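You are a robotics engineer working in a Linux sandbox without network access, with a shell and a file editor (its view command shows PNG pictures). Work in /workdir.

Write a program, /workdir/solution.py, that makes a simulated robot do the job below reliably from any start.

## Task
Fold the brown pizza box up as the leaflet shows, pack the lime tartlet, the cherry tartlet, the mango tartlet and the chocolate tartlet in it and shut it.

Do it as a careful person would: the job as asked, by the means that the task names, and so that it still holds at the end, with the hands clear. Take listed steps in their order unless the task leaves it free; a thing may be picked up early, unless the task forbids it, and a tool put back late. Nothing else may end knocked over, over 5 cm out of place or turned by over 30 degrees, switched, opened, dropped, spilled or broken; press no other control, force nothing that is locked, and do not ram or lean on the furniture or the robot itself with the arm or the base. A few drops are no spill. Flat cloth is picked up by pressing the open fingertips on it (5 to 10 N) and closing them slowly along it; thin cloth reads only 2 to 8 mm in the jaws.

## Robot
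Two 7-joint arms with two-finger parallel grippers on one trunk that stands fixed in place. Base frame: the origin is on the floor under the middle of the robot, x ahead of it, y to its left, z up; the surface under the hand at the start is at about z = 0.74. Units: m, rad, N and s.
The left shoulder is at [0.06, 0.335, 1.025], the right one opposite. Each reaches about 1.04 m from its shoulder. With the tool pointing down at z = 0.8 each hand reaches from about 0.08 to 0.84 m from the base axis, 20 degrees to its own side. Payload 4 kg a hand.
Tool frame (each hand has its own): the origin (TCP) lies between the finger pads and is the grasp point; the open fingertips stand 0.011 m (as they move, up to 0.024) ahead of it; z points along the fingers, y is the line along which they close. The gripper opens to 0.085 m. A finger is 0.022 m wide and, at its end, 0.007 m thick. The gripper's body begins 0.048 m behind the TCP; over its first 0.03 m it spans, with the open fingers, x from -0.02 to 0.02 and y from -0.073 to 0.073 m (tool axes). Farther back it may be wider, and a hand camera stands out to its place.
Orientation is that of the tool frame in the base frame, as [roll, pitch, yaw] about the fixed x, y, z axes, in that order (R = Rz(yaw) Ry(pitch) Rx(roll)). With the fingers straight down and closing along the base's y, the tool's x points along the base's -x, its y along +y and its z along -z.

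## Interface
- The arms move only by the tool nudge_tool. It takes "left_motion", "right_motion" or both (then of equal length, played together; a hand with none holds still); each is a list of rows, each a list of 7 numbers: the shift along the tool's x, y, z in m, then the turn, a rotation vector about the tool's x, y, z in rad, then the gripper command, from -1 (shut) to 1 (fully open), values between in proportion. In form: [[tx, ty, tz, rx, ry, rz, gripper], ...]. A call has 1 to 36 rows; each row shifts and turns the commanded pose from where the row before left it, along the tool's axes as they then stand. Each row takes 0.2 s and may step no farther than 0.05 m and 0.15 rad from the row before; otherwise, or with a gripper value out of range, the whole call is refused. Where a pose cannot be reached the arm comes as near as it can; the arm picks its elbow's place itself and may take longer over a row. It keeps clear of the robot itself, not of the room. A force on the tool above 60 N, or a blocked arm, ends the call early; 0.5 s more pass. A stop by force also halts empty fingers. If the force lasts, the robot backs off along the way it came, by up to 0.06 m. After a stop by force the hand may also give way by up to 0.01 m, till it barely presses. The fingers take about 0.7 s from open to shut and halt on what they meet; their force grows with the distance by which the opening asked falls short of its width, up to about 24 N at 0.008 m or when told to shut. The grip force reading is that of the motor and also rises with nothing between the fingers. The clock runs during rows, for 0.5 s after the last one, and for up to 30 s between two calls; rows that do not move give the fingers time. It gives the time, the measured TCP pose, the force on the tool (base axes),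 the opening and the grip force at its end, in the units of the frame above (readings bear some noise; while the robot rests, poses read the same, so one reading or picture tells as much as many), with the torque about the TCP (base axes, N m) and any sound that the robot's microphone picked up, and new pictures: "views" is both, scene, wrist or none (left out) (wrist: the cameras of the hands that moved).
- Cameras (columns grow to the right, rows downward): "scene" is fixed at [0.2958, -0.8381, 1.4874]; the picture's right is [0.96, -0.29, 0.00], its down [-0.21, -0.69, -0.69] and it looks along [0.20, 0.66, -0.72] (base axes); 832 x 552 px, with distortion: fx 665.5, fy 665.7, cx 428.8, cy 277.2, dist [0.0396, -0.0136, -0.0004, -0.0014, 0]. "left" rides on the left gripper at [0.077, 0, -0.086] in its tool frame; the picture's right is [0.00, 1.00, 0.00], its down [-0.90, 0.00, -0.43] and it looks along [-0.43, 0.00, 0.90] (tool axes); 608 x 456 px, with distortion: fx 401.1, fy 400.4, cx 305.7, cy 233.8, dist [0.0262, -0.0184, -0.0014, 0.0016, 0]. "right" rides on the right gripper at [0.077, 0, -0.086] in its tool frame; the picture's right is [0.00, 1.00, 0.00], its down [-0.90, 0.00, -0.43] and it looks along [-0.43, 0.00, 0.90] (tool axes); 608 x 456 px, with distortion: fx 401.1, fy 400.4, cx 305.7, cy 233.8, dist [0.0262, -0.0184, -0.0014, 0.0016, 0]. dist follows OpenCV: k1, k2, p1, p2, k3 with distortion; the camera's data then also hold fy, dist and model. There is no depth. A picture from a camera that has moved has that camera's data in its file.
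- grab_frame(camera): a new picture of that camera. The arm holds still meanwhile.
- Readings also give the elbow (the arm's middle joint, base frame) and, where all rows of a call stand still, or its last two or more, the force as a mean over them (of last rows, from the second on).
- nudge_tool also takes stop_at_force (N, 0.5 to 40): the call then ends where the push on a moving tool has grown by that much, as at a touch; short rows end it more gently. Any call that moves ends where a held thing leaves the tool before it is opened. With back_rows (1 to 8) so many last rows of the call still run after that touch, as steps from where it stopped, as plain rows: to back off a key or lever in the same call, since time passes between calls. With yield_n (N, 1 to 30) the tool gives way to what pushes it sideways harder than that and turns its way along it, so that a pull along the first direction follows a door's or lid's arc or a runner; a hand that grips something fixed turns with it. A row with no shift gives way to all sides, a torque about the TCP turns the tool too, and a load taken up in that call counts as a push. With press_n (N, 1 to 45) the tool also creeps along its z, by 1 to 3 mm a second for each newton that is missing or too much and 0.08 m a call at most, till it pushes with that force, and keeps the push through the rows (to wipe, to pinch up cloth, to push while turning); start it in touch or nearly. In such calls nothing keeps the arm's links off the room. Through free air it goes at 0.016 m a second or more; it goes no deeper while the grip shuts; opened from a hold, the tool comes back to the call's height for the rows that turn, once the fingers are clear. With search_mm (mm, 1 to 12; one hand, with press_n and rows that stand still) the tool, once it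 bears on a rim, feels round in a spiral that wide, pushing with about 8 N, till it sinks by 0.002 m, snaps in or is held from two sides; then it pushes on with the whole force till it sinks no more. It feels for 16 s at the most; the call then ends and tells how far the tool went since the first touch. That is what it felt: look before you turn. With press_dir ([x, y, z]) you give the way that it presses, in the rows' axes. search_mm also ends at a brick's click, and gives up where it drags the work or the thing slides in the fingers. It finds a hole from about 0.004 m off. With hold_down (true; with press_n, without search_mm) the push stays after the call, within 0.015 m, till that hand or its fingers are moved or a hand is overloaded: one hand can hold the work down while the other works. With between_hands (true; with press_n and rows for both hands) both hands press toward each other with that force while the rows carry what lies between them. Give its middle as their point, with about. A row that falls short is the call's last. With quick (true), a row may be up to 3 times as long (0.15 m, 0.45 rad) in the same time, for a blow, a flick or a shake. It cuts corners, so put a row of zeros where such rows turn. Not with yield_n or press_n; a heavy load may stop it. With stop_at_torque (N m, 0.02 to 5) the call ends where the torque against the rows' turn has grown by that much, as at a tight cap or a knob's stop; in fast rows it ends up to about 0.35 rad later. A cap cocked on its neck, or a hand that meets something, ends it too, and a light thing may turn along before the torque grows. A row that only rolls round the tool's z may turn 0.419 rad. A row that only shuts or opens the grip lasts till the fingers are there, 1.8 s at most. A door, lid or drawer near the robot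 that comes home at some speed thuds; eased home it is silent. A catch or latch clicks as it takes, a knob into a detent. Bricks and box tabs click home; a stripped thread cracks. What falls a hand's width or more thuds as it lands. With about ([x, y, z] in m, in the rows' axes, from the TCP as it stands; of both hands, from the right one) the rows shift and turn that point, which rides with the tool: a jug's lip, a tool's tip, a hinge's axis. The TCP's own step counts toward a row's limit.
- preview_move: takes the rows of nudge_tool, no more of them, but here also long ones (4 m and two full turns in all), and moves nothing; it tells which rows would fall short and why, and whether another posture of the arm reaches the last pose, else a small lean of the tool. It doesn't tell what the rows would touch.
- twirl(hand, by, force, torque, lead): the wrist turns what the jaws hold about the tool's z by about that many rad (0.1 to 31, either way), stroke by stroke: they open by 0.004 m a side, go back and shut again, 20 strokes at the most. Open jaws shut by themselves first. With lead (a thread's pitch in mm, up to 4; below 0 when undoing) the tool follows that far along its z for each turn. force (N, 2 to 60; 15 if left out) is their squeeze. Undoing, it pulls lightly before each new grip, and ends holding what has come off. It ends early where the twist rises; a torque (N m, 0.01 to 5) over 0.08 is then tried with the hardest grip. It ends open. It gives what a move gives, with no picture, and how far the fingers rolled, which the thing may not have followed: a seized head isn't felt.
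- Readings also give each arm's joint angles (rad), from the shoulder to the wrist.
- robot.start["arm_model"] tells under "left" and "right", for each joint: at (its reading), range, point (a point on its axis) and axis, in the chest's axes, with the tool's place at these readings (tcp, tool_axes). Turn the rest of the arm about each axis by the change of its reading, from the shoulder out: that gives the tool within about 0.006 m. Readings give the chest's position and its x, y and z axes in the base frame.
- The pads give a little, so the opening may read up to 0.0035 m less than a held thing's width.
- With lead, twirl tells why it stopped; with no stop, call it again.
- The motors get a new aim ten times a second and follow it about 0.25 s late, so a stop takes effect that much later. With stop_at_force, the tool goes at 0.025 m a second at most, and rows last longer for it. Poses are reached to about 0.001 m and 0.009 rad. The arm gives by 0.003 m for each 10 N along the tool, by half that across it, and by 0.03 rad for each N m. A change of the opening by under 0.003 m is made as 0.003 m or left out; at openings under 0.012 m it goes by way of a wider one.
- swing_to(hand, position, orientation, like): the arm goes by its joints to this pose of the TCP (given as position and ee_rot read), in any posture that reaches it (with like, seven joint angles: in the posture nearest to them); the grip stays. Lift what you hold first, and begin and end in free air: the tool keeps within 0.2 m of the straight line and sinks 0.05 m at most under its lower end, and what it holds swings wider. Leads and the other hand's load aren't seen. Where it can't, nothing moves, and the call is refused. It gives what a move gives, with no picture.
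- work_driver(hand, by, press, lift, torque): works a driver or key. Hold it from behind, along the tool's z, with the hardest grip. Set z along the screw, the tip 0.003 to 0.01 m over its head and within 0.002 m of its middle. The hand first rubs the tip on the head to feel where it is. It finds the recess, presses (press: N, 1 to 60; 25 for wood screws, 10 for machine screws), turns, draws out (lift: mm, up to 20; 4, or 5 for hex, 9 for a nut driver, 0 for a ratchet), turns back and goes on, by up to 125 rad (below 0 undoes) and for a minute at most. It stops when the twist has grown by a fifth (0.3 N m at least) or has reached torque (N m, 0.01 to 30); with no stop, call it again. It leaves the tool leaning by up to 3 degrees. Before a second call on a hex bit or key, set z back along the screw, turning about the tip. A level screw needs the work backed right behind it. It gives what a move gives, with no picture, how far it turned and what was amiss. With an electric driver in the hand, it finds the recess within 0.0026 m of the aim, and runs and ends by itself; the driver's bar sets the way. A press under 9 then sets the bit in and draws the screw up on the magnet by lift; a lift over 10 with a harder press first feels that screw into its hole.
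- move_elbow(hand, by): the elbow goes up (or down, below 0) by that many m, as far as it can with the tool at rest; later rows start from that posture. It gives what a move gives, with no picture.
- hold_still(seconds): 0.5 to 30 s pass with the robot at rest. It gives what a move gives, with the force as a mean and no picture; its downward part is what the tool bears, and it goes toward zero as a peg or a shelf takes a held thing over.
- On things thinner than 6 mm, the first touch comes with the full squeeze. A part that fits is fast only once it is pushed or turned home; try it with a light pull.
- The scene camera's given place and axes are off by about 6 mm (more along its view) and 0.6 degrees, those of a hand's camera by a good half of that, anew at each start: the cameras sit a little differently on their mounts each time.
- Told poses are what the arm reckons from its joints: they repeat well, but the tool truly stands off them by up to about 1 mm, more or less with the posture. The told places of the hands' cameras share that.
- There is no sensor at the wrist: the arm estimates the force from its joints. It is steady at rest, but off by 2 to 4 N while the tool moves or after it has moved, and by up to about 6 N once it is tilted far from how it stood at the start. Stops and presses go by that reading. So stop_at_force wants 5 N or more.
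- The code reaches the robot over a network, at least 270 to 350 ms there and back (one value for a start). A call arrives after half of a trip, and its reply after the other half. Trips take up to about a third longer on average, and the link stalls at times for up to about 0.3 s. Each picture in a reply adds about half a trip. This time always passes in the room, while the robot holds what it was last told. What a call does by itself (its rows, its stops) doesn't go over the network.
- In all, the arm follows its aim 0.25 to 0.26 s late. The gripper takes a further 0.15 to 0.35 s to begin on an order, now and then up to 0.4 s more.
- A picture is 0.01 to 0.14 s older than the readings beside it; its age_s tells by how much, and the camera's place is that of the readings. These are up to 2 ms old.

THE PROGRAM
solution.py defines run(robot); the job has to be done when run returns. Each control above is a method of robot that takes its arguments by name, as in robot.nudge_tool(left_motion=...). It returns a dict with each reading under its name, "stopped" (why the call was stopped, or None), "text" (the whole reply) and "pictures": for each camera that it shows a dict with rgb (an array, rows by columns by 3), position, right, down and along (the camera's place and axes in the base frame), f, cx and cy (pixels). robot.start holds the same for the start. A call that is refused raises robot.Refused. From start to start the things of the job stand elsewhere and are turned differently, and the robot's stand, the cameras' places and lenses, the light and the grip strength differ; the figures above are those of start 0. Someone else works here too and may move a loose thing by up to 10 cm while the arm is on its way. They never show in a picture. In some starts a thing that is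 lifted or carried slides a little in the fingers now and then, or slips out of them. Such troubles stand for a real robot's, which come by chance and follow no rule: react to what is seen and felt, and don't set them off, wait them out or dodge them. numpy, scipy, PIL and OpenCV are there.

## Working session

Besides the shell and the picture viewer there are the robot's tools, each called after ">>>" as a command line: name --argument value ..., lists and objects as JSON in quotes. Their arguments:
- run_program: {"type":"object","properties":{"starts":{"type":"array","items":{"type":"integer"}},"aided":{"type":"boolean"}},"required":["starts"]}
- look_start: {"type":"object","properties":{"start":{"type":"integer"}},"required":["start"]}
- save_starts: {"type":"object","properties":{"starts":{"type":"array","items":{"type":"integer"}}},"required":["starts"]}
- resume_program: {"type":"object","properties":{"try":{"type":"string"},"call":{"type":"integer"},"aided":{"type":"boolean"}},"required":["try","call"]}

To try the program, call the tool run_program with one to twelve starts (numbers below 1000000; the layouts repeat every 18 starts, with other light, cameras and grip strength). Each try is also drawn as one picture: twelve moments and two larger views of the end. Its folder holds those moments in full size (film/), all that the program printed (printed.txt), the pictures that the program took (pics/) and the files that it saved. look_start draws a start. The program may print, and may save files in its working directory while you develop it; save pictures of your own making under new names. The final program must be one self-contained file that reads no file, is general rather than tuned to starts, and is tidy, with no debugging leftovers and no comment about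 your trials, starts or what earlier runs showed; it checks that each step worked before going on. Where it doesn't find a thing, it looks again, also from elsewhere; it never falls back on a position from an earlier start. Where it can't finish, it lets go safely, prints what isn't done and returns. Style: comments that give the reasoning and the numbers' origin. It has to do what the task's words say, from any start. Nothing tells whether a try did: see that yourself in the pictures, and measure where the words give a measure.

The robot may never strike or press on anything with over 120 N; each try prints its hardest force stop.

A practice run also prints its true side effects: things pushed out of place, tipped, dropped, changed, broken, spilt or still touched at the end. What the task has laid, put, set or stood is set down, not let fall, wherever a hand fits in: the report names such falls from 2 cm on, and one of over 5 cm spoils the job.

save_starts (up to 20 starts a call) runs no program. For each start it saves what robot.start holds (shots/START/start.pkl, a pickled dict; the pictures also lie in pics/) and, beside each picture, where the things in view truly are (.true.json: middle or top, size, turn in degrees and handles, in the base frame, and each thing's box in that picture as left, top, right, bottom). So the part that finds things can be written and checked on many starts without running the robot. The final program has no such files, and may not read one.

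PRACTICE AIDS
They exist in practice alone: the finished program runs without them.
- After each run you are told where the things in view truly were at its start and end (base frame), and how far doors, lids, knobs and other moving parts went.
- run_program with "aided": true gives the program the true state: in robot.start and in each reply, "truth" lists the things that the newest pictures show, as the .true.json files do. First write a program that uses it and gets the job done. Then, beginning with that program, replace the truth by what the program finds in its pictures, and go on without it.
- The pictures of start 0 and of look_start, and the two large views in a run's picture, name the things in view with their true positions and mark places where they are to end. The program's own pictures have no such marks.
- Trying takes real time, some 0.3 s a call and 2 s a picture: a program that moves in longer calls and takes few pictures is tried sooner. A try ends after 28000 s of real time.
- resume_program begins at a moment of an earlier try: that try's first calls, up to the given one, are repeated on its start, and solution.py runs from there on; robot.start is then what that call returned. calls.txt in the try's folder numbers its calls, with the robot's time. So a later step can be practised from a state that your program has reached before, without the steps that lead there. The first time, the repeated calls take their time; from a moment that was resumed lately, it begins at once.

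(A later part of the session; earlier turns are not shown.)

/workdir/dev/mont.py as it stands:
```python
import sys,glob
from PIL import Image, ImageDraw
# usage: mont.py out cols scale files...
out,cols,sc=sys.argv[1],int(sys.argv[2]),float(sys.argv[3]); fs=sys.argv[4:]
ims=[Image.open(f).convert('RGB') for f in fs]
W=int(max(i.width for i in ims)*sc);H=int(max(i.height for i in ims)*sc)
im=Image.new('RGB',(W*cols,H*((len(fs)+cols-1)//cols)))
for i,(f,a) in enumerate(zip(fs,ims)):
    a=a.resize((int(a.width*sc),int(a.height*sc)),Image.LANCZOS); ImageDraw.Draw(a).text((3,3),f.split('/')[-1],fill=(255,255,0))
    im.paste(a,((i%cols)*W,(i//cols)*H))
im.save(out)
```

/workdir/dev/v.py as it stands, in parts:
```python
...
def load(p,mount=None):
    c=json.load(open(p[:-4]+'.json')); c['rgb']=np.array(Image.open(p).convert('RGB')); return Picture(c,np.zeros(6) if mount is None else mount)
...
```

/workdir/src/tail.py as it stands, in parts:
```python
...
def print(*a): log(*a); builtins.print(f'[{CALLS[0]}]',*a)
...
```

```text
truly, parts that move: brown pizza box left back ear turns from 90 (shut) to 0 (open) degrees: 0 at the start, -27.9 to 146.1 on the way, 89.3 at the end; brown pizza box left lid wing turns from 90 (shut) to 0 (open) degrees: 0 at the start, 0 to 157.8 on the way, 94.2 at the end; brown pizza box back wall turns from 90 (shut) to 0 (open) degrees: -0 at the start, -0 to 90.9 on the way, 87.2 at the end; brown pizza box lid turns from 90 (shut) to 0 (open) degrees: 0 at the start, -1.2 to 93.9 on the way, 93.8 at the end; brown pizza box inner wall turns from 90 (shut) to 0 (open) degrees: 0 at the start, 0 to 106.2 on the way, 88.2 at the end; brown pizza box wall top turns from 90 (shut) to 0 (open) degrees: 0 at the start, 0 to 97.7 on the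 way, 90.9 at the end; brown pizza box front wall turns from 90 (shut) to 0 (open) degrees: -0 at the start, -0.1 to 91.7 on the way, 89.3 at the end; brown pizza box left front ear turns from 90 (shut) to 0 (open) degrees: -0 at the start, -27.9 to 148.5 on the way, 89.5 at the end
[207] packed mango[-35.8  39.4] lime[38.2 39.6] cherry[ 35.2 -34.6] chocolate[-35.4 -33.9]
[219] finished

start 265: the program ran to its end; ended at 787 s after 207 calls; force stops 0; side effects: none; picture: runs/106_start265/film.png
truly, at the start (base frame, m): brown pizza box middle [0.594, 0.038, 0.741], turned 21.0 degrees; lime tartlet middle [0.524, 0.456, 0.755], turned 36.0 degrees; brown pizza box inside top [0.593, 0.039, 0.743], turned 21.0 degrees; cherry tartlet middle [0.521, -0.352, 0.755], turned 170.0 degrees; mango tartlet middle [0.764, 0.333, 0.755], turned -83.0 degrees; chocolate tartlet middle [0.637, -0.342, 0.755], turned -146.0 degrees; brown pizza box lid middle [0.51, 0.253, 0.741], turned to 0.0 degrees (shut 90.0, open 0.0); brown pizza box left lid wing middle [0.412, 0.218, 0.741], turned to 0.0 degrees (shut 90.0, open 0.0); brown pizza box back wall middle [0.551, 0.148, 0.741], turned to -0.0 degrees (shut 90.0, open 0.0); brown pizza box left front ear middle [0.532, -0.116, 0.741], turned to 0.0 degrees (shut 90.0, open 0.0); brown pizza box left back ear middle [0.446, 0.106, 0.741], turned to 0.0 degrees (shut 90.0, open 0.0); brown pizza box right lid wing middle [0.606, 0.293, 0.741], turned to 0.0 degrees (shut 90.0, open 0.0); brown pizza box lid flap middle [0.471, 0.354, 0.741], turned to 0.0 degrees (shut 90.0, open 0.0); brown pizza box right back ear middle [0.656, 0.188, 0.741], turned to 0.0 degrees (shut 90.0, open 0.0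); brown pizza box inner wall middle [0.654, -0.119, 0.741], turned to 0.0 degrees (shut 90.0, open 0.0); brown pizza box wall top middle [0.646, -0.096, 0.741], turned to 0.0 degrees (shut 90.0, open 0.0)
truly, at the end (base frame, m): brown pizza box middle [0.547, -0.072, 0.741], turned 0.0 degrees; brown pizza box inside top [0.547, -0.071, 0.743], turned 0.0 degrees; brown pizza box wall top middle [0.548, -0.166, 0.785], turned to 90.2 degrees (shut 90.0, open 0.0); brown pizza box front wall middle [0.548, -0.169, 0.763], turned to 89.3 degrees (shut 90.0, open 0.0); brown pizza box lid flap middle [0.548, -0.158, 0.765], turned to 86.0 degrees (shut 90.0, open 0.0); brown pizza box inner wall middle [0.548, -0.162, 0.763], turned to 88.9 degrees (shut 90.0, open 0.0); brown pizza box lid middle [0.547, -0.065, 0.783], turned to 93.6 degrees (shut 90.0, open 0.0); brown pizza box left lid wing middle [0.461, -0.069, 0.767], turned to 94.1 degrees (shut 90.0, open 0.0); brown pizza box right lid wing middle [0.633, -0.067, 0.767], turned to 93.9 degrees (shut 90.0, open 0.0); brown pizza box left side middle [0.456, -0.073, 0.763], turned to 89.7 degrees (shut 90.0, open 0.0); brown pizza box right side middle [0.639, -0.072, 0.763], turned to 89.6 degrees (shut 90.0, open 0.0); brown pizza box back wall middle [0.546, 0.025, 0.763], turned to 87.1 degrees (shut 90.0, open 0.0); box leaflet middle [0.874, 0.047, 0.873], turned -83.0 degrees
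truly, parts that move: brown pizza box lid turns from 90 (shut) to 0 (open) degrees: 0 at the start, -1.3 to 93.6 on the way, 93.6 at the end; brown pizza box left lid wing turns from 90 (shut) to 0 (open) degrees: 0 at the start, 0 to 157.8 on the way, 94.1 at the end; brown pizza box back wall turns from 90 (shut) to 0 (open) degrees: -0 at the start, -0.2 to 90.7 on the way, 87.1 at the end; brown pizza box left front ear turns from 90 (shut) to 0 (open) degrees: 0 at the start, -27.9 to 147.5 on the way, 89.5 at the end; brown pizza box left back ear turns from 90 (shut) to 0 (open) degrees: 0 at the start, -27.9 to 148 on the way, 89.3 at the end; brown pizza box right lid wing turns from 90 (shut) to 0 (open) degrees: 0 at the start, 0 to 157.7 on the way, 93.9 at the end; brown pizza box lid flap turns from 90 (shut) to 0 (open) degrees: 0 at the start, 0 to 112.9 on the way, 86 at the end; brown pizza box right back ear turns from 90 (shut) to 0 (open) degrees: 0 at the start, -27.9 to 146.7 on the way, 89.3 at the end
[195] packed lime[38.1 40. ] cherry[ 35.5 -35.1] mango[-33.2  37.7] chocolate[-34.2 -34.3]
[207] finished

start 266: the program ran to its end; ended at 820 s after 216 calls; force stops 0; side effects: none; picture: runs/106_start266/film.png
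truly, at the start (base frame, m): brown pizza box middle [0.636, -0.062, 0.741], turned 31.0 degrees; lime tartlet middle [0.49, 0.384, 0.755], turned -75.0 degrees; brown pizza box inside top [0.635, -0.06, 0.743], turned 31.0 degrees; cherry tartlet middle [0.669, -0.346, 0.755], turned 83.0 degrees; mango tartlet middle [0.739, 0.329, 0.755], turned 162.0 degrees; chocolate tartlet middle [0.815, -0.337, 0.755], turned 76.0 degrees; brown pizza box left front ear middle [0.599, -0.223, 0.741], turned to 0.0 degrees (shut 90.0, open 0.0); brown pizza box left side middle [0.538, -0.119, 0.741], turned to 0.0 degrees (shut 90.0, open 0.0); brown pizza box lid middle [0.518, 0.137, 0.741], turned to 0.0 degrees (shut 90.0, open 0.0); brown pizza box right lid wing middle [0.606, 0.193, 0.741], turned to 0.0 degrees (shut 90.0, open 0.0); brown pizza box lid flap middle [0.463, 0.231, 0.741], turned to 0.0 degrees (shut 90.0, open 0.0); brown pizza box left lid wing middle [0.427, 0.087, 0.741], turned to 0.0 degrees (shut 90.0, open 0.0); brown pizza box back wall middle [0.575, 0.04, 0.741], turned to -0.0 degrees (shut 90.0, open 0.0); brown pizza box left back ear middle [0.478, -0.018, 0.741], turned to 0.0 degrees (shut 90.0, open 0.0); brown pizza box right back ear middle [0.673, 0.097, 0.741], turned to 0.0 degrees (shut 90.0, open 0.0); brown pizza box front wall middle [0.696, -0.164, 0.741], turned to -0.0 degrees (shut 90.0, open 0.0)
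truly, at the end (base frame, m): brown pizza box middle [0.571, -0.074, 0.741], turned 1.0 degrees; brown pizza box inside top [0.571, -0.072, 0.743], turned 1.0 degrees; brown pizza box wall top middle [0.572, -0.168, 0.785], turned to 90.3 degrees (shut 90.0, open 0.0); brown pizza box front wall middle [0.572, -0.171, 0.763], turned to 89.3 degrees (shut 90.0, open 0.0); brown pizza box lid flap middle [0.572, -0.159, 0.765], turned to 85.8 degrees (shut 90.0, open 0.0); brown pizza box inner wall middle [0.572, -0.164, 0.763], turned to 88.7 degrees (shut 90.0, open 0.0); brown pizza box lid middle [0.571, -0.067, 0.783], turned to 93.7 degrees (shut 90.0, open 0.0); brown pizza box left lid wing middle [0.485, -0.071, 0.766], turned to 93.1 degrees (shut 90.0, open 0.0); brown pizza box right lid wing middle [0.657, -0.069, 0.766], turned to 93.3 degrees (shut 90.0, open 0.0); brown pizza box left side middle [0.479, -0.075, 0.763], turned to 89.7 degrees (shut 90.0, open 0.0); brown pizza box right side middle [0.663, -0.073, 0.763], turned to 89.5 degrees (shut 90.0, open 0.0); brown pizza box back wall middle [0.57, 0.023, 0.763], turned to 87.1 degrees (shut 90.0, open 0.0)
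truly, parts that move: brown pizza box left front ear turns from 90 (shut) to 0 (open) degrees: 0 at the start, -27.9 to 148.8 on the way, 89.5 at the end; brown pizza box left side turns from 90 (shut) to 0 (open) degrees: 0 at the start, 0 to 146.4 on the way, 89.7 at the end; brown pizza box lid turns from 90 (shut) to 0 (open) degrees: 0 at the start, -1.1 to 93.7 on the way, 93.7 at the end; brown pizza box right lid wing turns from 90 (shut) to 0 (open) degrees: 0 at the start, 0 to 156.7 on the way, 93.3 at the end; brown pizza box lid flap turns from 90 (shut) to 0 (open) degrees: 0 at the start, 0 to 116.8 on the way, 85.8 at the end; brown pizza box left lid wing turns from 90 (shut) to 0 (open) degrees: 0 at the start, 0 to 156.2 on the way, 93.1 at the end; brown pizza box back wall turns from 90 (shut) to 0 (open) degrees: -0 at the start, -0.1 to 90.6 on the way, 87.1 at the end; brown pizza box left back ear turns from 90 (shut) to 0 (open) degrees: 0 at the start, -27.9 to 148.1 on the way, 89.3 at the end
[189]   trouble: a move ended early (stopped in row 12 (right hand): the held thing left the tool; the commanded pose is now the measured one)
[204] packed lime[39.3 40.9] cherry[ 34.4 -33.6] mango[-34.4  39.6] chocolate[-37.8 -33.5]
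[216] finished

start 267: the program ran to its end; ended at 916 s after 246 calls; force stops 1, the hardest at 60 N; side effects: none; picture: runs/106_start267/film.png
truly, at the start (base frame, m): brown pizza box middle [0.645, -0.053, 0.741], turned -8.0 degrees; lime tartlet middle [0.539, 0.329, 0.755], turned -127.0 degrees; brown pizza box inside top [0.646, -0.052, 0.743], turned -8.0 degrees; cherry tartlet middle [0.613, -0.382, 0.755], turned -115.0 degrees; mango tartlet middle [0.727, 0.367, 0.755], turned 175.0 degrees; chocolate tartlet middle [0.733, -0.299, 0.755], turned 100.0 degrees; brown pizza box left front ear middle [0.517, -0.157, 0.741], turned to -0.0 degrees (shut 90.0, open 0.0); brown pizza box wall top middle [0.626, -0.195, 0.741], turned to 0.0 degrees (shut 90.0, open 0.0); brown pizza box inner wall middle [0.622, -0.219, 0.741], turned to 0.0 degrees (shut 90.0, open 0.0); brown pizza box front wall middle [0.629, -0.17, 0.741], turned to -0.0 degrees (shut 90.0, open 0.0); brown pizza box left side middle [0.533, -0.038, 0.741], turned to 0.0 degrees (shut 90.0, open 0.0); brown pizza box left lid wing middle [0.575, 0.193, 0.741], turned to 0.0 degrees (shut 90.0, open 0.0); brown pizza box left back ear middle [0.55, 0.079, 0.741], turned to 0.0 degrees (shut 90.0, open 0.0); brown pizza box right front ear middle [0.741, -0.188, 0.741], turned to -0.0 degrees (shut 90.0, open 0.0); brown pizza box right side middle [0.757, -0.069, 0.741], turned to 0.0 degrees (shut 90.0, open 0.0); brown pizza box lid middle [0.677, 0.176, 0.741], turned to 0.0 degrees (shut 90.0, open 0.0)
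truly, at the end (base frame, m): brown pizza box middle [0.621, -0.075, 0.741], turned 1.0 degrees; brown pizza box inside top [0.621, -0.073, 0.743], turned 1.0 degrees; brown pizza box wall top middle [0.622, -0.169, 0.785], turned to 90.2 degrees (shut 90.0, open 0.0); brown pizza box front wall middle [0.622, -0.172, 0.763], turned to 89.3 degrees (shut 90.0, open 0.0); brown pizza box inner wall middle [0.622, -0.165, 0.763], turned to 88.9 degrees (shut 90.0, open 0.0); brown pizza box lid flap middle [0.622, -0.16, 0.764], turned to 85.7 degrees (shut 90.0, open 0.0); brown pizza box lid middle [0.621, -0.068, 0.783], turned to 93.9 degrees (shut 90.0, open 0.0); brown pizza box left lid wing middle [0.535, -0.072, 0.766], turned to 94.9 degrees (shut 90.0, open 0.0); brown pizza box right lid wing middle [0.707, -0.07, 0.766], turned to 95.1 degrees (shut 90.0, open 0.0); brown pizza box left side middle [0.529, -0.076, 0.763], turned to 89.5 degrees (shut 90.0, open 0.0); brown pizza box right side middle [0.713, -0.074, 0.763], turned to 89.3 degrees (shut 90.0, open 0.0); brown pizza box back wall middle [0.62, 0.022, 0.763], turned to 87.2 degrees (shut 90.0, open 0.0); box leaflet middle [0.934, -0.097, 0.873], turned -83.0 degrees
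truly, parts that move: brown pizza box left front ear turns from 90 (shut) to 0 (open) degrees: -0 at the start, -27.9 to 148.5 on the way, 89.5 at the end; brown pizza box wall top turns from 90 (shut) to 0 (open) degrees: 0 at the start, 0 to 97.7 on the way, 90.2 at the end; brown pizza box inner wall turns from 90 (shut) to 0 (open) degrees: 0 at the start, 0 to 100.8 on the way, 88.9 at the end; brown pizza box front wall turns from 90 (shut) to 0 (open) degrees: -0 at the start, -0.1 to 92 on the way, 89.3 at the end; brown pizza box left side turns from 90 (shut) to 0 (open) degrees: 0 at the start, 0 to 146.4 on the way, 89.5 at the end; brown pizza box left lid wing turns from 90 (shut) to 0 (open) degrees: 0 at the start, 0 to 159 on the way, 94.9 at the end; brown pizza box left back ear turns from 90 (shut) to 0 (open) degrees: 0 at the start, -27.9 to 146.7 on the way, 89.3 at the end; brown pizza box right front ear turns from 90 (shut) to 0 (open) degrees: -0 at the start, -28.6 to 147.2 on the way, 89.5 at the end
[90]   trouble: a move ended early (stopped in row 8 (left hand): the force on the tool passed its limit at 60 N (the readings are from after the stop); the commanded pose is now the measured one)
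[208]   trouble: a move ended early (stopped in row 5 (left hand): the held thing left the tool; the commanded pose is now the measured one)
[234] packed lime[37.4 42.3] cherry[ 36.9 -32.9] mango[-35.   41.2] chocolate[-36.1 -33.8]
[246] finished
```

```bash
cd /workdir; grep -E "pick<|jaws<|carry<|let_go<" runs/106_start264/log.txt | cut -c1-250; echo; grep -B12 -A25 "passed its limit" runs/106_start267/log.txt | cut -c1-220 | head -70
```

```text
[4] 23s pick<make_room:885 l[600.8 330.1 350.3] F[-0.9  0.  -0.8] r[ 430.5 -429.8  260. ] F[ 0.  -0.2 -0.6]
[6] 29s pick<make_room:901 l[438.  305.5  51.9] F[ 0.9 -0.4  0.1] g70.3/0.1 r[ 430.7 -429.5  260.1] F[ 1.1  0.1 -0.3]
[7] 32s pick<make_room:903 l[437.9 305.5  10. ] F[ 0.5 -0.4  1. ] g70.3/0.1 r[ 430.7 -429.5  260. ] F[ 1.1  0.1 -0.3]
[8] 34s pick<make_room:906 l[437.9 305.6   6.2] F[ 0.9  0.  -1.5] g49.2/15.2 r[ 430.7 -429.6  260.1] F[ 1.1  0.2 -0.2]
[9] 36s jaws<pick:234 l[438.  305.6   6.2] F[ 0.8  0.1 -1.5] g49.2/14.9 r[ 430.7 -429.6  260.1] F[ 1.1  0.1 -0.3]
[10] 38s carry<make_room:932 l[422.  311.9  23.2] F[-0.9  0.   1.2] g48.8/14.8 r[ 430.7 -429.5  260. ] F[ 1.   0.1 -0.3]
[11] 40s carry<make_room:939 l[421.9 311.7   6. ] F[-2.5 -0.7 -0.8] g48.8/15.1 r[ 430.7 -429.5  260.1] F[ 1.1  0.1 -0.3] stopped in row 3 (left hand): the force on the tool changed by as much as was asked; the commanded pose now lies on the row's lin
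[12] 42s let_go<carry:961 l[421.8 311.7   9.2] F[-2.4 -0.9 -0.3] g63.7/0.0 r[ 430.7 -429.5  260. ] F[ 1.2  0.2 -0.2]
[13] 43s jaws<let_go:234 l[421.9 311.7   9.2] F[-2.6 -1.  -0.3] g63.7/0.2 r[ 430.7 -429.5  260.1] F[ 1.1  0.1 -0.2]
[14] 45s let_go<carry:962 l[421.8 311.5  75.3] F[-0.4 -0.9 -0.1] g63.7/0.0 r[ 430.7 -429.5  260. ] F[ 1.7  0.3 -0.3]
[157] 620s pick<pack_one:885 l[531.5 132.3 319.6] F[-1.1 -0.9  0.8] r[ 430.5 -429.5  260. ] F[ 2.5  0.  -1.1]
[159] 627s pick<pack_one:901 l[677.1 386.7  55.2] F[-0.2 -0.8  0.2] g70.3/0.1 r[ 430.7 -429.4  260. ] F[ 2.5  0.5 -0.9]
[160] 630s pick<pack_one:903 l[675.2 386.2  12. ] F[0.7 0.3 0.7] g70.3/0.1 r[ 430.7 -429.4  260. ] F[ 2.5  0.5 -0.9]
[161] 633s pick<pack_one:906 l[676.1 386.6   8. ] F[0.7 0.2 0. ] g50.8/7.5 r[ 430.7 -429.4  260. ] F[ 2.6  0.4 -1. ]
[162] 634s jaws<pick:234 l[676.1 386.6   8. ] F[ 0.6  0.2 -0.1] g50.8/6.9 r[ 430.7 -429.4  260. ] F[ 2.4  0.6 -0.9]
[163] 642s carry<pack_one:932 l[505.  -34.7  71.7] F[ 0.   0.5 -0.5] g50.8/7.3 r[ 430.7 -429.4  260.1] F[ 2.7  0.6 -0.9]
[164] 644s carry<pack_one:932 l[575.7 -32.9  72.1] F[ 0.6 -0.6 -0.5] g50.8/7.4 r[ 430.8 -429.4  260.1] F[ 2.5  1.2 -0.9]
[165] 648s carry<pack_one:939 l[575.5 -33.6  10.7] F[-1.4  0.1 -3.1] g50.8/7.4 r[ 430.7 -429.4  260.1] F[ 2.5  1.2 -0.9]
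[166] 650s let_go<carry:961 l[574.2 -33.3  12.3] F[-0.9 -0.6 -0.4] g62.7/0.1 r[ 430.7 -429.4  260. ] F[ 2.6  1.2 -0.9]
[167] 651s jaws<let_go:234 l[574.2 -33.3  12.2] F[-1.  -0.8 -0.4] g62.7/0.1 r[ 430.7 -429.4  260. ] F[ 2.6  1.2 -0.9]
[168] 653s let_go<carry:962 l[574.5 -32.4  76.8] F[-1.  -0.2  1.1] g62.7/0.0 r[ 430.8 -429.3  260. ] F[ 2.4  1.  -1.1]
[170] 663s pick<pack_one:885 l[428.8 429.8 259.8] F[-1.3 -0.8 -1.6] r[ 539.5 -203.9  240. ] F[ 2.5 -0.7 -0.3]
[172] 670s pick<pack_one:901 l[429.1 429.5 260. ] F[-0.2 -1.2 -0.5] r[ 435.9 -380.    52. ] F[ 1.6  0.8 -0.5] g70.3/0.0
[173] 673s pick<pack_one:903 l[429.1 429.5 260. ] F[-0.4 -1.2 -0.6] r[ 435.4 -380.2   10. ] F[ 2.4 -0.3 -1.5] g70.3/0.0
[174] 676s pick<pack_one:906 l[429.1 429.5 260. ] F[-0.3 -1.1 -0.5] r[ 435.4 -380.5    4.2] F[ 2.4  0.5 -1.2] g45.9/0.4 stopped in row 4 (right hand): the held thing left the tool; the commanded pose is now the measured one
[175] 677s jaws<pick:234 l[429.1 429.5 260. ] F[-0.4 -1.3 -0.6] r[ 435.3 -380.5    4.3] F[ 2.5  0.7 -1.3] g45.9/0.2
[176] 679s pick<pack_one:906 l[429.  429.5 260. ] F[-0.4 -1.  -0.7] r[ 435.3 -380.5    4.5] F[ 2.6  0.8 -3.1] g43.6/9.5
[177] 680s jaws<pick:234 l[429.  429.5 260. ] F[-0.3 -1.1 -0.7] r[ 435.3 -380.5    4.5] F[ 2.4  0.7 -3.1] g43.6/9.8
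[178] 686s carry<pack_one:932 l[429.1 429.5 260.1] F[-0.8 -0.7 -1.3] r[ 572.6 -106.9   69.3] F[1.4 0.6 0.2] g43.6/9.1
[179] 689s carry<pack_one:939 l[429.  429.5 260.1] F[-0.8 -0.8 -1.2] r[ 572.3 -107.5    7.7] F[ 0.7  0.2 -4.4] g43.6/9.5
[180] 691s let_go<carry:961 l[429.1 429.5 260. ] F[-1.  -0.7 -0.9] r[ 572.1 -107.7   10.7] F[ 0.4  0.  -2. ] g63.4/0.1
[181] 693s jaws<let_go:234 l[429.1 429.5 260. ] F[-0.9 -0.6 -0.9] r[ 572.1 -107.7   10.6] F[ 0.4  0.  -2. ] g63.4/0.0
[182] 695s let_go<carry:962 l[429.1 429.5 260. ] F[-0.8 -0.8 -0.8] r[ 570.7 -107.9   74.9] F[ 0.  -0.2 -0.4] g63.4/0.0
[184] 706s pick<pack_one:885 l[530.8 132.3 319.6] F[-1.  -1.6  0.7] r[ 429.7 -430.   259.4] F[0.2 0.  0. ]
[186] 713s pick<pack_one:901 l[425.  311.9  55.1] F[-1.2  0.1 -0.1] g70.0/0.1 r[ 429.6 -429.8  259.6] F[ 1.5  1.4 -0.4]
[187] 716s pick<pack_one:903 l[424.5 312.4  12.3] F[-1.6  0.5 -1.9] g70.0/0.0 r[ 429.6 -429.8  259.6] F[ 1.5  1.3 -0.4]
[188] 718s pick<pack_one:906 l[425.9 312.5   9. ] F[-1.5  0.4 -4.1] g48.8/11.3 r[ 429.6 -429.8  259.6] F[ 1.5  1.3 -0.3]
[189] 720s jaws<pick:234 l[425.9 312.5   9. ] F[-1.8  0.2 -4.1] g48.8/11.0 r[ 429.6 -429.8  259.6] F[ 1.5  1.3 -0.4]
[190] 726s carry<pack_one:932 l[502.9 -34.7  72.2] F[ 0.2 -1.1 -0.1] g48.8/11.0 r[ 429.7 -429.8  259.7] F[ 1.2  1.4 -0.4]
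[191] 730s carry<pack_one:939 l[502.3 -35.1  12. ] F[ 0.6 -0.4 -2.6] g48.8/11.2 r[ 429.6 -429.8  259.7] F[ 1.2  1.3 -0.4]
[192] 732s let_go<carry:961 l[501.3 -35.   15. ] F[0.2 0.2 1.5] g63.4/0.1 r[ 429.6 -429.8  259.6] F[ 1.2  1.3 -0.4]
[193] 734s jaws<let_go:234 l[501.3 -35.   15. ] F[0.2 0.1 1.6] g63.4/0.1 r[ 429.6 -429.8  259.6] F[ 1.1  1.4 -0.4]
[194] 736s let_go<carry:962 l[500.9 -34.8  80.8] F[ 0.  -1.   0.6] g63.4/0.0 r[ 429.7 -429.8  259.6] F[ 1.1  1.3 -0.5]
[196] 746s pick<pack_one:885 l[429.9 430.4 260.6] F[-0.2 -0.8  1. ] r[ 539.6 -204.6  239.9] F[ 2.5  0.  -0.8]
[198] 754s pick<pack_one:901 l[430.2 430.  260.8] F[-0.3 -1.4  1.2] r[ 605.8 -449.4   53.7] F[-0.4  0.  -1.3] g70.0/0.1
[199] 757s pick<pack_one:903 l[430.2 430.  260.8] F[-0.5 -1.4  1.3] r[ 606.  -449.3    9.8] F[ 0.4  0.2 -2.2] g70.0/0.0
[200] 759s pick<pack_one:906 l[430.2 430.  260.8] F[-0.3 -1.6  1.1] r[ 606.1 -449.4    6. ] F[ 0.4  0.2 -2.9] g52.8/6.6
[201] 761s jaws<pick:234 l[430.1 430.  260.8] F[-0.5 -1.5  1.2] r[ 606.1 -449.4    6. ] F[ 0.3  0.2 -2.8] g52.8/6.6
[202] 766s carry<pack_one:932 l[430.2 430.  260.8] F[-1.  -1.2  1.3] r[ 501.2 -108.5   70.2] F[0.6 1.1 0.9] g52.8/7.4
[203] 770s carry<pack_one:939 l[430.1 430.  260.8] F[-1.  -1.5  1.1] r[ 501.2 -108.7    8.9] F[ 1.7 -0.3 -3.7] g52.8/7.5
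[204] 772s let_go<carry:961 l[430.2 430.  260.8] F[-0.9 -1.3  1.3] r[ 501.2 -108.8   10.3] F[ 1.1  0.2 -2.1] g63.7/0.1
[205] 774s jaws<let_go:234 l[430.2 430.  260.8] F[-0.9 -1.5  1.1] r[ 501.1 -108.8   10.2] F[ 1.1  0.3 -2.2] g63.7/0.1
[206] 776s let_go<carry:962 l[430.2 429.9 260.8] F[-0.9 -1.4  1. ] r[ 500.7 -108.2   76.3] F[0.9 0.3 1.1] g63.7/0.2

[78] 297s bite<start_fold:1106 l[-0.4 80.   3.3] F[ -0.5  -4.2 -31.9] r[  -0.1 -199.5    0.3] F[-1.6 14.6 -4.5]
[79] 299s bite<start_fold:1113 l[-0.4 80.9  3.2] F[ -0.2  -4.7 -32.2] r[  -0.2 -198.6    2.8] F[-1.3 12.4  0.3]
[80] 301s bite<start_fold:1118 l[-0.4 80.9  3.3] F[ -0.1  -4.8 -32.2] r[  -0.2 -203.1    0.7] F[-1.3 -0.1  1. ]
[81] 304s bite<start_fold:1106 l[-0.4 81.   3.2] F[ -0.2  -4.8 -32.1] r[  -0.2 -198.6    0.3] F[-2.1 14.6 -5.1]
[82] 311s bite<start_fold:1113 l[-0.3 81.2  3.1] F[  0.   -5.3 -32.3] r[  -0.  -184.9   43.2] F[-1.7  9.3 -2.1]
[83] 313s bite<start_fold:1118 l[-0.3 81.2  3.1] F[  0.   -5.2 -32.3] r[  -0.6 -201.7   15.9] F[-1.  -0.2  0.3]
[84] 321s push_up<raise_front:1136 l[-0.3 81.1  3.1] F[  0.   -5.1 -32.3] r[ -0.5 -96.8  82.4] F[-0.9  3.7  0.1]
[85] 324s raise_front<fold_front:1232 l[-0.3 81.1  3.2] F[  0.2  -4.3 -33.9] r[ -1.  -56.6  77.9] F[-0.8  2.6 -3.4]
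[86] 328s raise_front<fold_front:1234 l[-0.4 81.   3.1] F[ -0.7  -1.  -33.5] r[ -1.  -47.8  48. ] F[-2.1  0.1 -3.7]
[87] 330s fold_front<attempt:1244 l[-0.4 81.   3.1] F[ -0.1  -1.6 -33.6] r[ -0.9 -52.1  21.9] F[-1.1 -0.  -5.3]
[88] 332s fold_front<attempt:1246 l[-0.5 81.   3.1] F[  0.4   2.4 -40.9] r[ -0.9 -62.    8.5] F[-1.7 -2.9 -2.8]
[89] 334s fold_front<attempt:1247 l[-0.4 80.9  3. ] F[  0.5  10.4 -43.6] r[ -0.8 -64.8   8.1] F[ -1.5 -23.4  -1.1]
[90] 336s fold_front<attempt:1248 l[ 0.7 79.9  5. ] F[ 0.7 -1.9 -2. ] r[  2.1 -80.8   9.8] F[-1.3  0.6  0.1] stopped in row 8 (left hand): the force on the tool passed its limit at 60 N (the readings are from after the s
[90]   trouble: a move ended early (stopped in row 8 (left hand): the force on the tool passed its limit at 60 N (the readings are from after the stop); the commanded pose is now the measured one)
[91] 339s withdraw<attempt:260 l[  0.3 156.8 128. ] F[ 0.6 -1.7  1.1] r[  1.6 -67.2 130.9] F[-1.3  0.3  0.5]
[92] 342s shoot<shoot_box:767 l[572.1 187.7 228.6] F[-0.6 -0.5  0.1] r[ 571.6 -135.6  231.1] F[-0.6  1.8 -0.1]
[92]   refine 0.46 [570.9 -77.2  -0.4] {'front': np.float64(56.9)}
[93] 347s shoot<shoot_box:767 l[573.  183.9 279.9] F[-0.3 -0.7 -1.1] r[ 570.5 -139.2  279.6] F[-0.5  1.   0.4]
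[93]   refine 0.48 [569.5 -77.1  -0.7] {'front': np.float64(53.1)}
[94] 350s shoot<shoot_box:767 l[573.  184.8 229.6] F[-1.4  0.2 -0.3] r[ 568.2 -139.2  230.2] F[-1.8  1.1  0.2]
[94]   refine 0.52 [569.4 -77.2  -0.7] {'front': np.float64(56.5)}
[94]   LOOK box[569.4 -77.2  -0.7] front=56.5/None bias0.0 | 
[95] 356s approach<start_fold:1079 l[ -0.2  80.9 119.7] F[0.8 0.3 0.5] r[   0.1 -176.4  120.3] F[-1.   0.3  0.9]
[96] 358s approach<start_fold:1080 l[-0.8 80.9 11.8] F[-0.1 -1.1  0.7] r[  -0.3 -176.5   20.5] F[-1.3  0.8 -0.3]
[97] 360s start_fold<raise_front:1150 l[-0.4 80.6  3.3] F[ -1.5  -2.5 -31.2] r[  -0.6 -176.4   20.8] F[-1.3  0.8 -0.3]
[98] 368s push_up<raise_front:1136 l[-0.5 80.5  3.3] F[ -2.1  -2.6 -31.6] r[ -1.3 -69.1  35.9] F[-0.7  0.4  0.6] heard: click, click
[99] 370s raise_front<fold_front:1232 l[-0.5 80.5  3.2] F[ -3.2  -1.  -32.2] r[ -0.7 -42.1  40.3] F[-2.   1.5  0.2]
[100] 372s raise_front<fold_front:1234 l[-0.5 80.5  3.2] F[ -2.7   1.1 -33.3] r[ -1.4 -49.6  37.6] F[-2.3  1.   0.4]
[101] 375s fold_front<attempt:1244 l[-0.5 80.6  3.2] F[ -2.7   1.  -33.6] r[ -1.6 -53.7  19.4] F[-0.8  0.7 -0.4]
[102] 377s fold_front<attempt:1246 l[-0.6 80.6  3.2] F[ -1.7   4.8 -41.1] r[ -0.4 -65.4   7.3] F[-1.   1.3  0.1]
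[103] 379s fold_front<attempt:1247 l[-0.6 80.8  3.1] F[ -2.4  12.1 -44. ] r[  0.2 -79.3   6.1] F[-0.9 -9.  -1. ]
[104] 381s fold_front<attempt:1248 l[-0.8 80.6  3.1] F[ -2.1  17.5 -44.5] r[ -0.2 -79.9   6.4] F[ -2.5 -28.9  -0.5]
[105] 386s fold_front<attempt:1256 l[-0.4 80.2  3.2] F[ -1.6   7.2 -33. ] r[ -5.  -79.9  11. ] F[  5.4 -12.8   0.8]
[106] 389s fold_front<attempt:1258 l[-0.5 80.1  3.3] F[ -3.2   6.7 -30. ] r[ -1.9 -80.2   3.1] F[  1.3 -11.  -31.8]
[107] 393s fold_front<attempt:1259 l[-0.6 80.2  3.5] F[ -2.8   1.4 -24.6] r[ -0.1 -53.5  69.3] F[-0.8 -0.3 -0.2]
[108] 395s leave<fold_front:1090 l[ -2.6 128.5 110.2] F[ 1.  -0.6  0.7] r[   0.2 -101.3  109.3] F[-0.7  0.7 -0.4]
[109] 399s shoot<shoot_box:767 l[570.6 184.3 230.3] F[ 0.2 -0.7 -1.4] r[ 569.6 -139.   229.2] F[-0.1  0.   0.2]
[109]   refine 1.00 [573.2 -78.6   0.9] {}
[109]   LOOK box[573.2 -78.6   0.9] bias0.0 | 
```

```bash
cd /workdir; for s in 261 266 267; do echo == $s; grep -B4 -A14 "held thing left" runs/106_start$s/log.txt | grep -v refine | cut -c1-170 | head -22; done
```

```text
== 261
[189] 750s pick<pack_one:901 l[429.9 429.7 259.6] F[ 1.  -1.8 -0.6] r[ 747.1 -201.    52.7] F[-0.7  1.  -0.6] g70.4/0.0
[190] 753s pick<pack_one:903 l[429.9 429.7 259.6] F[ 1.1 -1.6 -0.6] r[ 747.1 -201.2    9.3] F[ 0.3 -1.2 -1.5] g70.4/0.1
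[191] 755s pick<pack_one:906 l[429.9 429.7 259.6] F[ 1.2 -1.7 -0.7] r[ 747.7 -201.     5.8] F[ 0.2 -1.7 -1.8] g52.8/6.0
[192] 757s jaws<pick:234 l[429.9 429.7 259.6] F[ 1.2 -1.8 -0.9] r[ 747.7 -201.1    5.8] F[ 0.1 -1.8 -1.9] g52.8/6.1
[193] 759s carry<pack_one:932 l[430.  429.6 259.6] F[ 1.3 -2.3 -0.4] r[ 729.6 -218.8   23.4] F[ 0.3 -0.5  0.4] g49.6/0.1 stopped in row 5 (right hand): the held thing lef
[194] 761s let_go<carry:961 l[429.9 429.7 259.6] F[ 1.6 -1.9 -0.6] r[ 729.4 -218.8   26.5] F[ 0.5 -0.5  0.3] g62.9/0.0
[195] 762s jaws<let_go:234 l[429.9 429.7 259.6] F[ 1.3 -2.2 -0.7] r[ 729.4 -218.8   26.5] F[ 0.5 -0.7  0.3] g62.9/0.1
[196] 764s let_go<carry:962 l[429.9 429.7 259.6] F[ 1.3 -2.3 -0.5] r[ 729.3 -218.8   91.5] F[-1.  -0.3  0.1] g62.9/0.0
[196]   trouble: a move ended early (stopped in row 5 (right hand): the held thing left the tool; the commanded pose is now the measured one)
[197] 766s withdraw<attempt:260 l[429.9 429.8 259.6] F[ 0.6 -1.3 -0.5] r[ 725.7 -218.3  130.1] F[-0.2  0.4 -0.2] g62.9/0.0
[198] 770s shoot<shoot_box:767 l[569.7 132.7 319.9] F[ 0.  -0.2  0.5] r[ 570.9 -205.7  239.8] F[ 1.  -0.8 -0.2]
[198]   LOOK box[570.4 -74.9   0.1] back=41.8/None lid=17.7/None bias2.6 | 
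[199] 776s pick<pack_one:885 l[430.9 430.  260. ] F[ 0.2 -1.5 -1. ] r[ 570.8 -205.2  239.8] F[ 0.7 -0.5 -0.5]
[200] 781s shoot<pick:767 l[430.8 430.1 260. ] F[ 0.  -1.5 -0.5] r[ 745.4 -208.2   64. ] F[ 0.5  0.6 -1.1] g85.3/0.0
[201] 783s pick<pack_one:901 l[430.8 430.1 260. ] F[ 0.1 -1.5 -0.6] r[ 747.7 -210.4   53.3] F[-0.2 -0.8 -1. ] g70.4/0.0
[202] 786s pick<pack_one:903 l[430.8 430.1 260. ] F[ 0.2 -1.2 -0.6] r[ 746.8 -210.3    9.7] F[ 1.   0.2 -0.9] g70.4/0.1
[203] 789s pick<pack_one:906 l[430.8 430.1 260. ] F[ 0.3 -1.2 -0.7] r[ 747.3 -210.2    5.9] F[ 1.1  0.4 -1.2] g52.4/4.7
[204] 790s jaws<pick:234 l[430.8 430.1 260. ] F[ 0.2 -1.2 -0.6] r[ 747.3 -210.2    5.9] F[ 1.2  0.4 -1.4] g52.4/5.1
[205] 796s carry<pack_one:932 l[430.8 430.1 260. ] F[ 0.4 -0.8 -0.8] r[ 535.3 -109.7   70.4] F[-0.2  0.2  0.9] g52.4/4.8
[206] 799s carry<pack_one:939 l[430.8 430.1 260. ] F[ 0.4 -0.9 -0.6] r[ 534.7 -110.     8.5] F[ 0.8  0.5 -4.1] g52.4/4.9
[207] 801s let_go<carry:961 l[430.8 430.1 260. ] F[ 0.4 -1.  -0.8] r[ 534.5 -109.9   10. ] F[ 0.2  0.3 -1.1] g63.6/0.1
[208] 803s jaws<let_go:234 l[430.8 430.1 260. ] F[ 0.3 -0.9 -0.8] r[ 534.4 -109.9    9.9] F[ 0.3  0.3 -1.1] g63.6/0.1
== 266
[182] 707s pick<pack_one:901 l[428.9 429.4 260.3] F[0.6 0.9 0. ] r[ 816.6 -340.5   55.2] F[ 0.9  0.1 -0.4] g70.1/0.0
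[183] 710s pick<pack_one:903 l[428.9 429.4 260.4] F[0.6 0.9 0.1] r[ 815.5 -339.9   11.4] F[ 1.6 -0.7 -0.1] g70.1/0.2
[184] 713s pick<pack_one:906 l[428.9 429.4 260.4] F[0.5 0.9 0.1] r[ 816.4 -340.4    7. ] F[ 1.  -0.4 -0.6] g52.3/5.0
[185] 714s jaws<pick:234 l[428.9 429.4 260.4] F[0.4 0.9 0.1] r[ 816.4 -340.4    7. ] F[ 0.9 -0.6 -0.6] g52.3/5.1
[186] 717s carry<pack_one:932 l[428.8 429.5 260.4] F[0.6 0.8 0.2] r[ 651.  -269.    25.4] F[-0.8  0.8 -0.9] g50.4/0.1 stopped in row 12 (right hand): the held thing left 
[187] 719s let_go<carry:961 l[428.9 429.4 260.3] F[0.6 0.7 0.5] r[ 650.  -268.9   28.1] F[-0.5  0.2 -1.2] g63.1/0.1
[188] 721s jaws<let_go:234 l[428.9 429.4 260.4] F[0.5 0.6 0.4] r[ 650.1 -268.9   28.1] F[-0.4  0.3 -1.3] g63.1/0.1
[189] 723s let_go<carry:962 l[428.9 429.4 260.4] F[0.6 0.9 0.3] r[ 650.2 -269.9   92.1] F[ 0.9 -0.2 -0.7] g63.1/0.1
[189]   trouble: a move ended early (stopped in row 12 (right hand): the held thing left the tool; the commanded pose is now the measured one)
[190] 725s withdraw<attempt:260 l[428.9 429.4 260.3] F[0.6 0.8 0.3] r[ 639.9 -270.1  129.2] F[-0.6  0.5  0.2] g63.1/0.2
[191] 729s shoot<shoot_box:767 l[566.1 129.3 319.7] F[1.5 0.  1.3] r[ 571.2 -207.8  239.6] F[ 0.7 -1.3 -1.6]
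[191]   LOOK box[569.1 -77.3   0.7] back=40.2/None lid=19.7/None bias1.5 | 
[192] 735s pick<pack_one:885 l[430.1 429.8 260. ] F[-0.5  0.5  0. ] r[ 571.4 -207.5  239.4] F[ 0.6 -0.6 -2.8]
[193] 739s shoot<pick:767 l[430.  429.9 260. ] F[-0.4  0.5  0.2] r[ 647.9 -269.    63.1] F[ 0.4  0.7 -0.7] g85.2/0.0
[194] 744s shoot<pick:767 l[429.9 429.9 260. ] F[-1.3  0.   0.3] r[ 694.9 -294.1   64.1] F[ 0.8 -0.6 -0.4] g85.2/0.0
[195] 746s pick<pack_one:901 l[430.  429.9 260. ] F[-1.3  0.   0.3] r[ 695.6 -293.5   52.3] F[ 0.2 -0.6 -0.6] g70.3/0.0
[196] 749s pick<pack_one:903 l[430.  429.9 260. ] F[-1.4  0.1  0.3] r[ 695.8 -293.6    9.1] F[ 1.6  1.2 -0.5] g70.3/0.0
[197] 751s pick<pack_one:906 l[430.  429.9 260. ] F[-1.3  0.2  0.3] r[ 695.9 -293.5    5.1] F[ 1.2  0.9 -1. ] g52.1/4.6
[198] 752s jaws<pick:234 l[430.  429.9 260. ] F[-1.3  0.2  0.4] r[ 695.9 -293.5    5.1] F[ 1.3  1.1 -1. ] g52.1/5.0
[199] 757s carry<pack_one:932 l[430.  429.9 260.1] F[-1.5  0.4  0.1] r[ 533.5 -112.4   70.1] F[ 1.7  1.3 -1. ] g52.1/5.2
[200] 761s carry<pack_one:939 l[430.  429.9 260. ] F[-1.5  0.1  0.2] r[ 532.9 -112.2    8.1] F[ 1.   0.4 -2.7] g52.1/5.0
[201] 763s let_go<carry:961 l[430.  429.9 260. ] F[-1.4  0.2  0.1] r[ 533.  -112.3   10.8] F[ 0.8  0.6 -1.9] g63.6/0.1
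== 267
[201] 768s pick<pack_one:901 l[729.4 368.2  55.7] F[-0.6  0.6 -0.7] g70.0/0.0 r[ 430.  -429.6  260.7] F[-3.   0.2 -1. ]
[202] 772s pick<pack_one:903 l[727.8 369.   12.3] F[ 0.9  0.3 -1.2] g70.0/0.1 r[ 430.  -429.6  260.7] F[-3.   0.3 -0.9]
[203] 774s pick<pack_one:906 l[729.2 369.    8.9] F[ 0.8  0.2 -3.4] g49.1/12.5 r[ 429.9 -429.7  260.7] F[-3.   0.2 -0.9]
[204] 775s jaws<pick:234 l[729.2 369.    8.9] F[ 0.7  0.1 -3.5] g49.1/13.1 r[ 429.9 -429.7  260.7] F[-3.   0.2 -0.9]
[205] 777s carry<pack_one:932 l[717.9 361.5  25.4] F[-0.7  0.6 -0.8] g45.2/0.1 r[ 429.9 -429.8  260.7] F[-3.2  0.7 -1.1] stopped in row 5 (left hand): the held thing left
[206] 779s let_go<carry:961 l[716.7 362.   29. ] F[ 0.1 -0.1 -1.6] g63.2/0.0 r[ 430.  -429.6  260.7] F[-2.7  0.6 -0.8]
[207] 780s jaws<let_go:234 l[716.7 362.   29. ] F[ 0.1 -0.1 -1.6] g63.2/0.0 r[ 430.  -429.7  260.7] F[-2.8  0.7 -0.8]
[208] 782s let_go<carry:962 l[716.2 361.6  94.6] F[ 0.5  0.4 -0.5] g63.2/0.0 r[ 430.  -429.6  260.7] F[-3.   0.2 -0.9]
[208]   trouble: a move ended early (stopped in row 5 (left hand): the held thing left the tool; the commanded pose is now the measured one)
[209] 784s withdraw<attempt:260 l[706.1 361.2 129.8] F[-0.1  0.  -0.9] g63.2/0.0 r[ 430.  -429.6  260.7] F[-3.   0.4 -0.7]
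[210] 788s shoot<shoot_box:767 l[608.  133.8 320.1] F[ 0.3 -0.1 -0.9] r[ 621.1 -206.4  240.5] F[-1.8 -0.4  0.5]
[210]   LOOK box[620.7 -76.8   0.6] back=41.2/None lid=18.1/None bias0.4 | 
[211] 794s pick<pack_one:885 l[608.1 134.1 320.1] F[ 0.5 -1.5 -1. ] r[ 430.4 -430.   259.8] F[-1.3  0.9 -0.9]
[212] 799s shoot<pick:767 l[718.1 361.7  67.4] F[ 0.1  0.4 -1.2] g85.1/0.0 r[ 430.6 -429.9  259.7] F[-0.7  0.7  0.2]
[213] 801s pick<pack_one:901 l[707.8 369.7  55.5] F[-1.1  0.  -1.2] g70.4/0.1 r[ 430.6 -429.9  259.7] F[-0.7  0.7  0.2]
[214] 804s pick<pack_one:903 l[706.2 369.2  12.8] F[ 0.1  0.3 -2.1] g70.4/0.1 r[ 430.6 -429.9  259.7] F[-0.6  0.7  0.2]
[215] 807s pick<pack_one:906 l[707.5 369.2   7.9] F[-0.5  0.  -1.7] g48.4/11.6 r[ 430.6 -429.9  259.7] F[-0.6  0.7  0.2]
[216] 808s jaws<pick:234 l[707.5 369.2   7.9] F[-0.4  0.  -1.7] g48.4/12.3 r[ 430.6 -429.9  259.7] F[-0.6  0.7  0.2]
[217] 816s carry<pack_one:932 l[588.  -36.7  71.6] F[0.9 0.3 0.1] g48.4/11.9 r[ 430.7 -429.9  259.7] F[-1.2  1.2 -0.2]
[218] 820s carry<pack_one:939 l[587.4 -36.6  10.6] F[ 0.9  0.7 -3. ] g48.4/12.7 r[ 430.5 -429.9  259.7] F[-1.   1.2 -0.2]
[219] 822s let_go<carry:961 l[586.4 -36.5  12.1] F[ 0.6  1.5 -0.3] g63.5/0.0 r[ 430.6 -429.9  259.7] F[-1.1  1.2 -0.2]
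[220] 823s jaws<let_go:234 l[586.3 -36.5  12. ] F[ 0.6  1.5 -0.3] g63.5/0.0 r[ 430.6 -429.9  259.7] F[-1.1  1.1 -0.2]
```

```bash
cd /workdir; ls runs/106_start256/pics | head -20 | tr '\n' ' '; python3 dev/mont.py /tmp/m.png 3 0.7 runs/106_start256/pics/000_scene.png runs/106_start263/pics/000_scene.png runs/106_start267/pics/000_scene.png runs/106_start256/pics/003_left.png runs/106_start256/pics/003_right.png runs/106_start263/pics/003_left.png
python3 - <<'P'
import pickle,glob,numpy as np
for f in sorted(glob.glob('runs/106_*/state13.pkl')):
    i,c,d,a=pickle.load(open(f,'rb')); tab=d['table']; top=np.unpackbits(tab[2])[:380*660].reshape(380,660)>0
    r=top[(540-200)//2]; ys=np.flatnonzero(r)*2-660; xs=np.flatnonzero(top[:,(450+660)//2])*2+200
    print(f[5:17],c,'edge',tab[0],'y',ys.min(),ys.max(),'x@450',xs.min(),xs.max(),'box',d['box'][0].round(),d['box'][1],{k[:4]:v[:2].round().tolist() for k,v in d['tartlets'].items()})
P
```

```text
000_left.json 000_left.png 000_right.json 000_right.png 000_scene.json 000_scene.png 003_left.json 003_left.png 003_right.json 003_right.png 004_left.json 004_left.png 004_right.json 004_right.png 006_left.json 006_left.png 006_right.json 006_right.png 008_left.json 008_left.png 106_start256 158 edge 371.0 y -532 522 x@450 374 958 box [ 535. -106.    1.] 1 {'cher': [566.0, -373.0], 'choc': [690.0, -409.0], 'lime': [662.0, 262.0], 'mang': [834.0, 117.0]}
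106_start257 162 edge 419.0 y -528 534 x@450 422 958 box [574. -74.   1.] 1 {'lime': [602.0, 500.0], 'mang': [760.0, 412.0], 'cher': [640.0, -332.0], 'choc': [710.0, -226.0]}
106_start258 160 edge 419.0 y -524 528 x@450 422 958 box [ 570. -106.    0.] 1 {'lime': [470.0, 318.0], 'cher': [547.0, -414.0], 'choc': [675.0, -464.0], 'mang': [709.0, 262.0]}
106_start259 156 edge 419.0 y -526 522 x@450 422 958 box [571. -92.  -0.] 1 {'lime': [548.0, 354.0], 'cher': [614.0, -412.0], 'choc': [736.0, -519.0], 'mang': [789.0, 319.0]}
106_start260 144 edge 371.0 y -530 530 x@450 374 958 box [ 540. -106.   -1.] 1 {'lime': [450.0, 290.0], 'mang': [592.0, 348.0], 'choc': [610.0, -471.0], 'cher': [508.0, -446.0]}
106_start261 145 edge 419.0 y -530 532 x@450 422 958 box [570. -75.   0.] 1 {'lime': [536.0, 477.0], 'mang': [737.0, 468.0], 'cher': [662.0, -295.0], 'choc': [744.0, -199.0]}
106_start262 156 edge 419.0 y -522 530 x@450 420 958 box [568. -76.   0.] 1 {'lime': [642.0, 358.0], 'cher': [548.0, -354.0], 'choc': [652.0, -352.0], 'mang': [813.0, 282.0]}
106_start263 144 edge 369.0 y -526 528 x@450 372 958 box [549.  73.  -0.] -1 {'lime': [614.0, 389.0], 'cher': [481.0, -336.0], 'choc': [678.0, -343.0], 'mang': [798.0, 406.0]}
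106_start264 156 edge 321.0 y -524 530 x@450 322 958 box [536. -74.   1.] 1 {'mang': [422.0, 311.0], 'lime': [671.0, 378.0], 'cher': [437.0, -380.0], 'choc': [607.0, -448.0]}
106_start265 144 edge 369.0 y -518 524 x@450 370 958 box [546. -76.   0.] 1 {'lime': [523.0, 455.0], 'cher': [521.0, -352.0], 'mang': [762.0, 332.0], 'choc': [636.0, -342.0]}
106_start266 143 edge 417.0 y -524 532 x@450 420 958 box [569. -78.   1.] 1 {'lime': [491.0, 384.0], 'cher': [667.0, -346.0], 'mang': [738.0, 327.0], 'choc': [812.0, -337.0]}
106_start267 174 edge 469.0 y -528 530 x@450 472 958 box [621. -77.   1.] 1 {'lime': [520.0, 342.0], 'cher': [612.0, -381.0], 'mang': [727.0, 367.0], 'choc': [732.0, -296.0]}Traceback (most recent call last):
  File "/workdir/dev/mont.py", line 5, in <module>
    ims=[Image.open(f).convert('RGB') for f in fs]
         ~~~~~~~~~~^^^
    fp = builtins.open(filename, "rb")
FileNotFoundError: [Errno 2] No such file or directory: 'runs/106_start263/pics/003_left.png'
```

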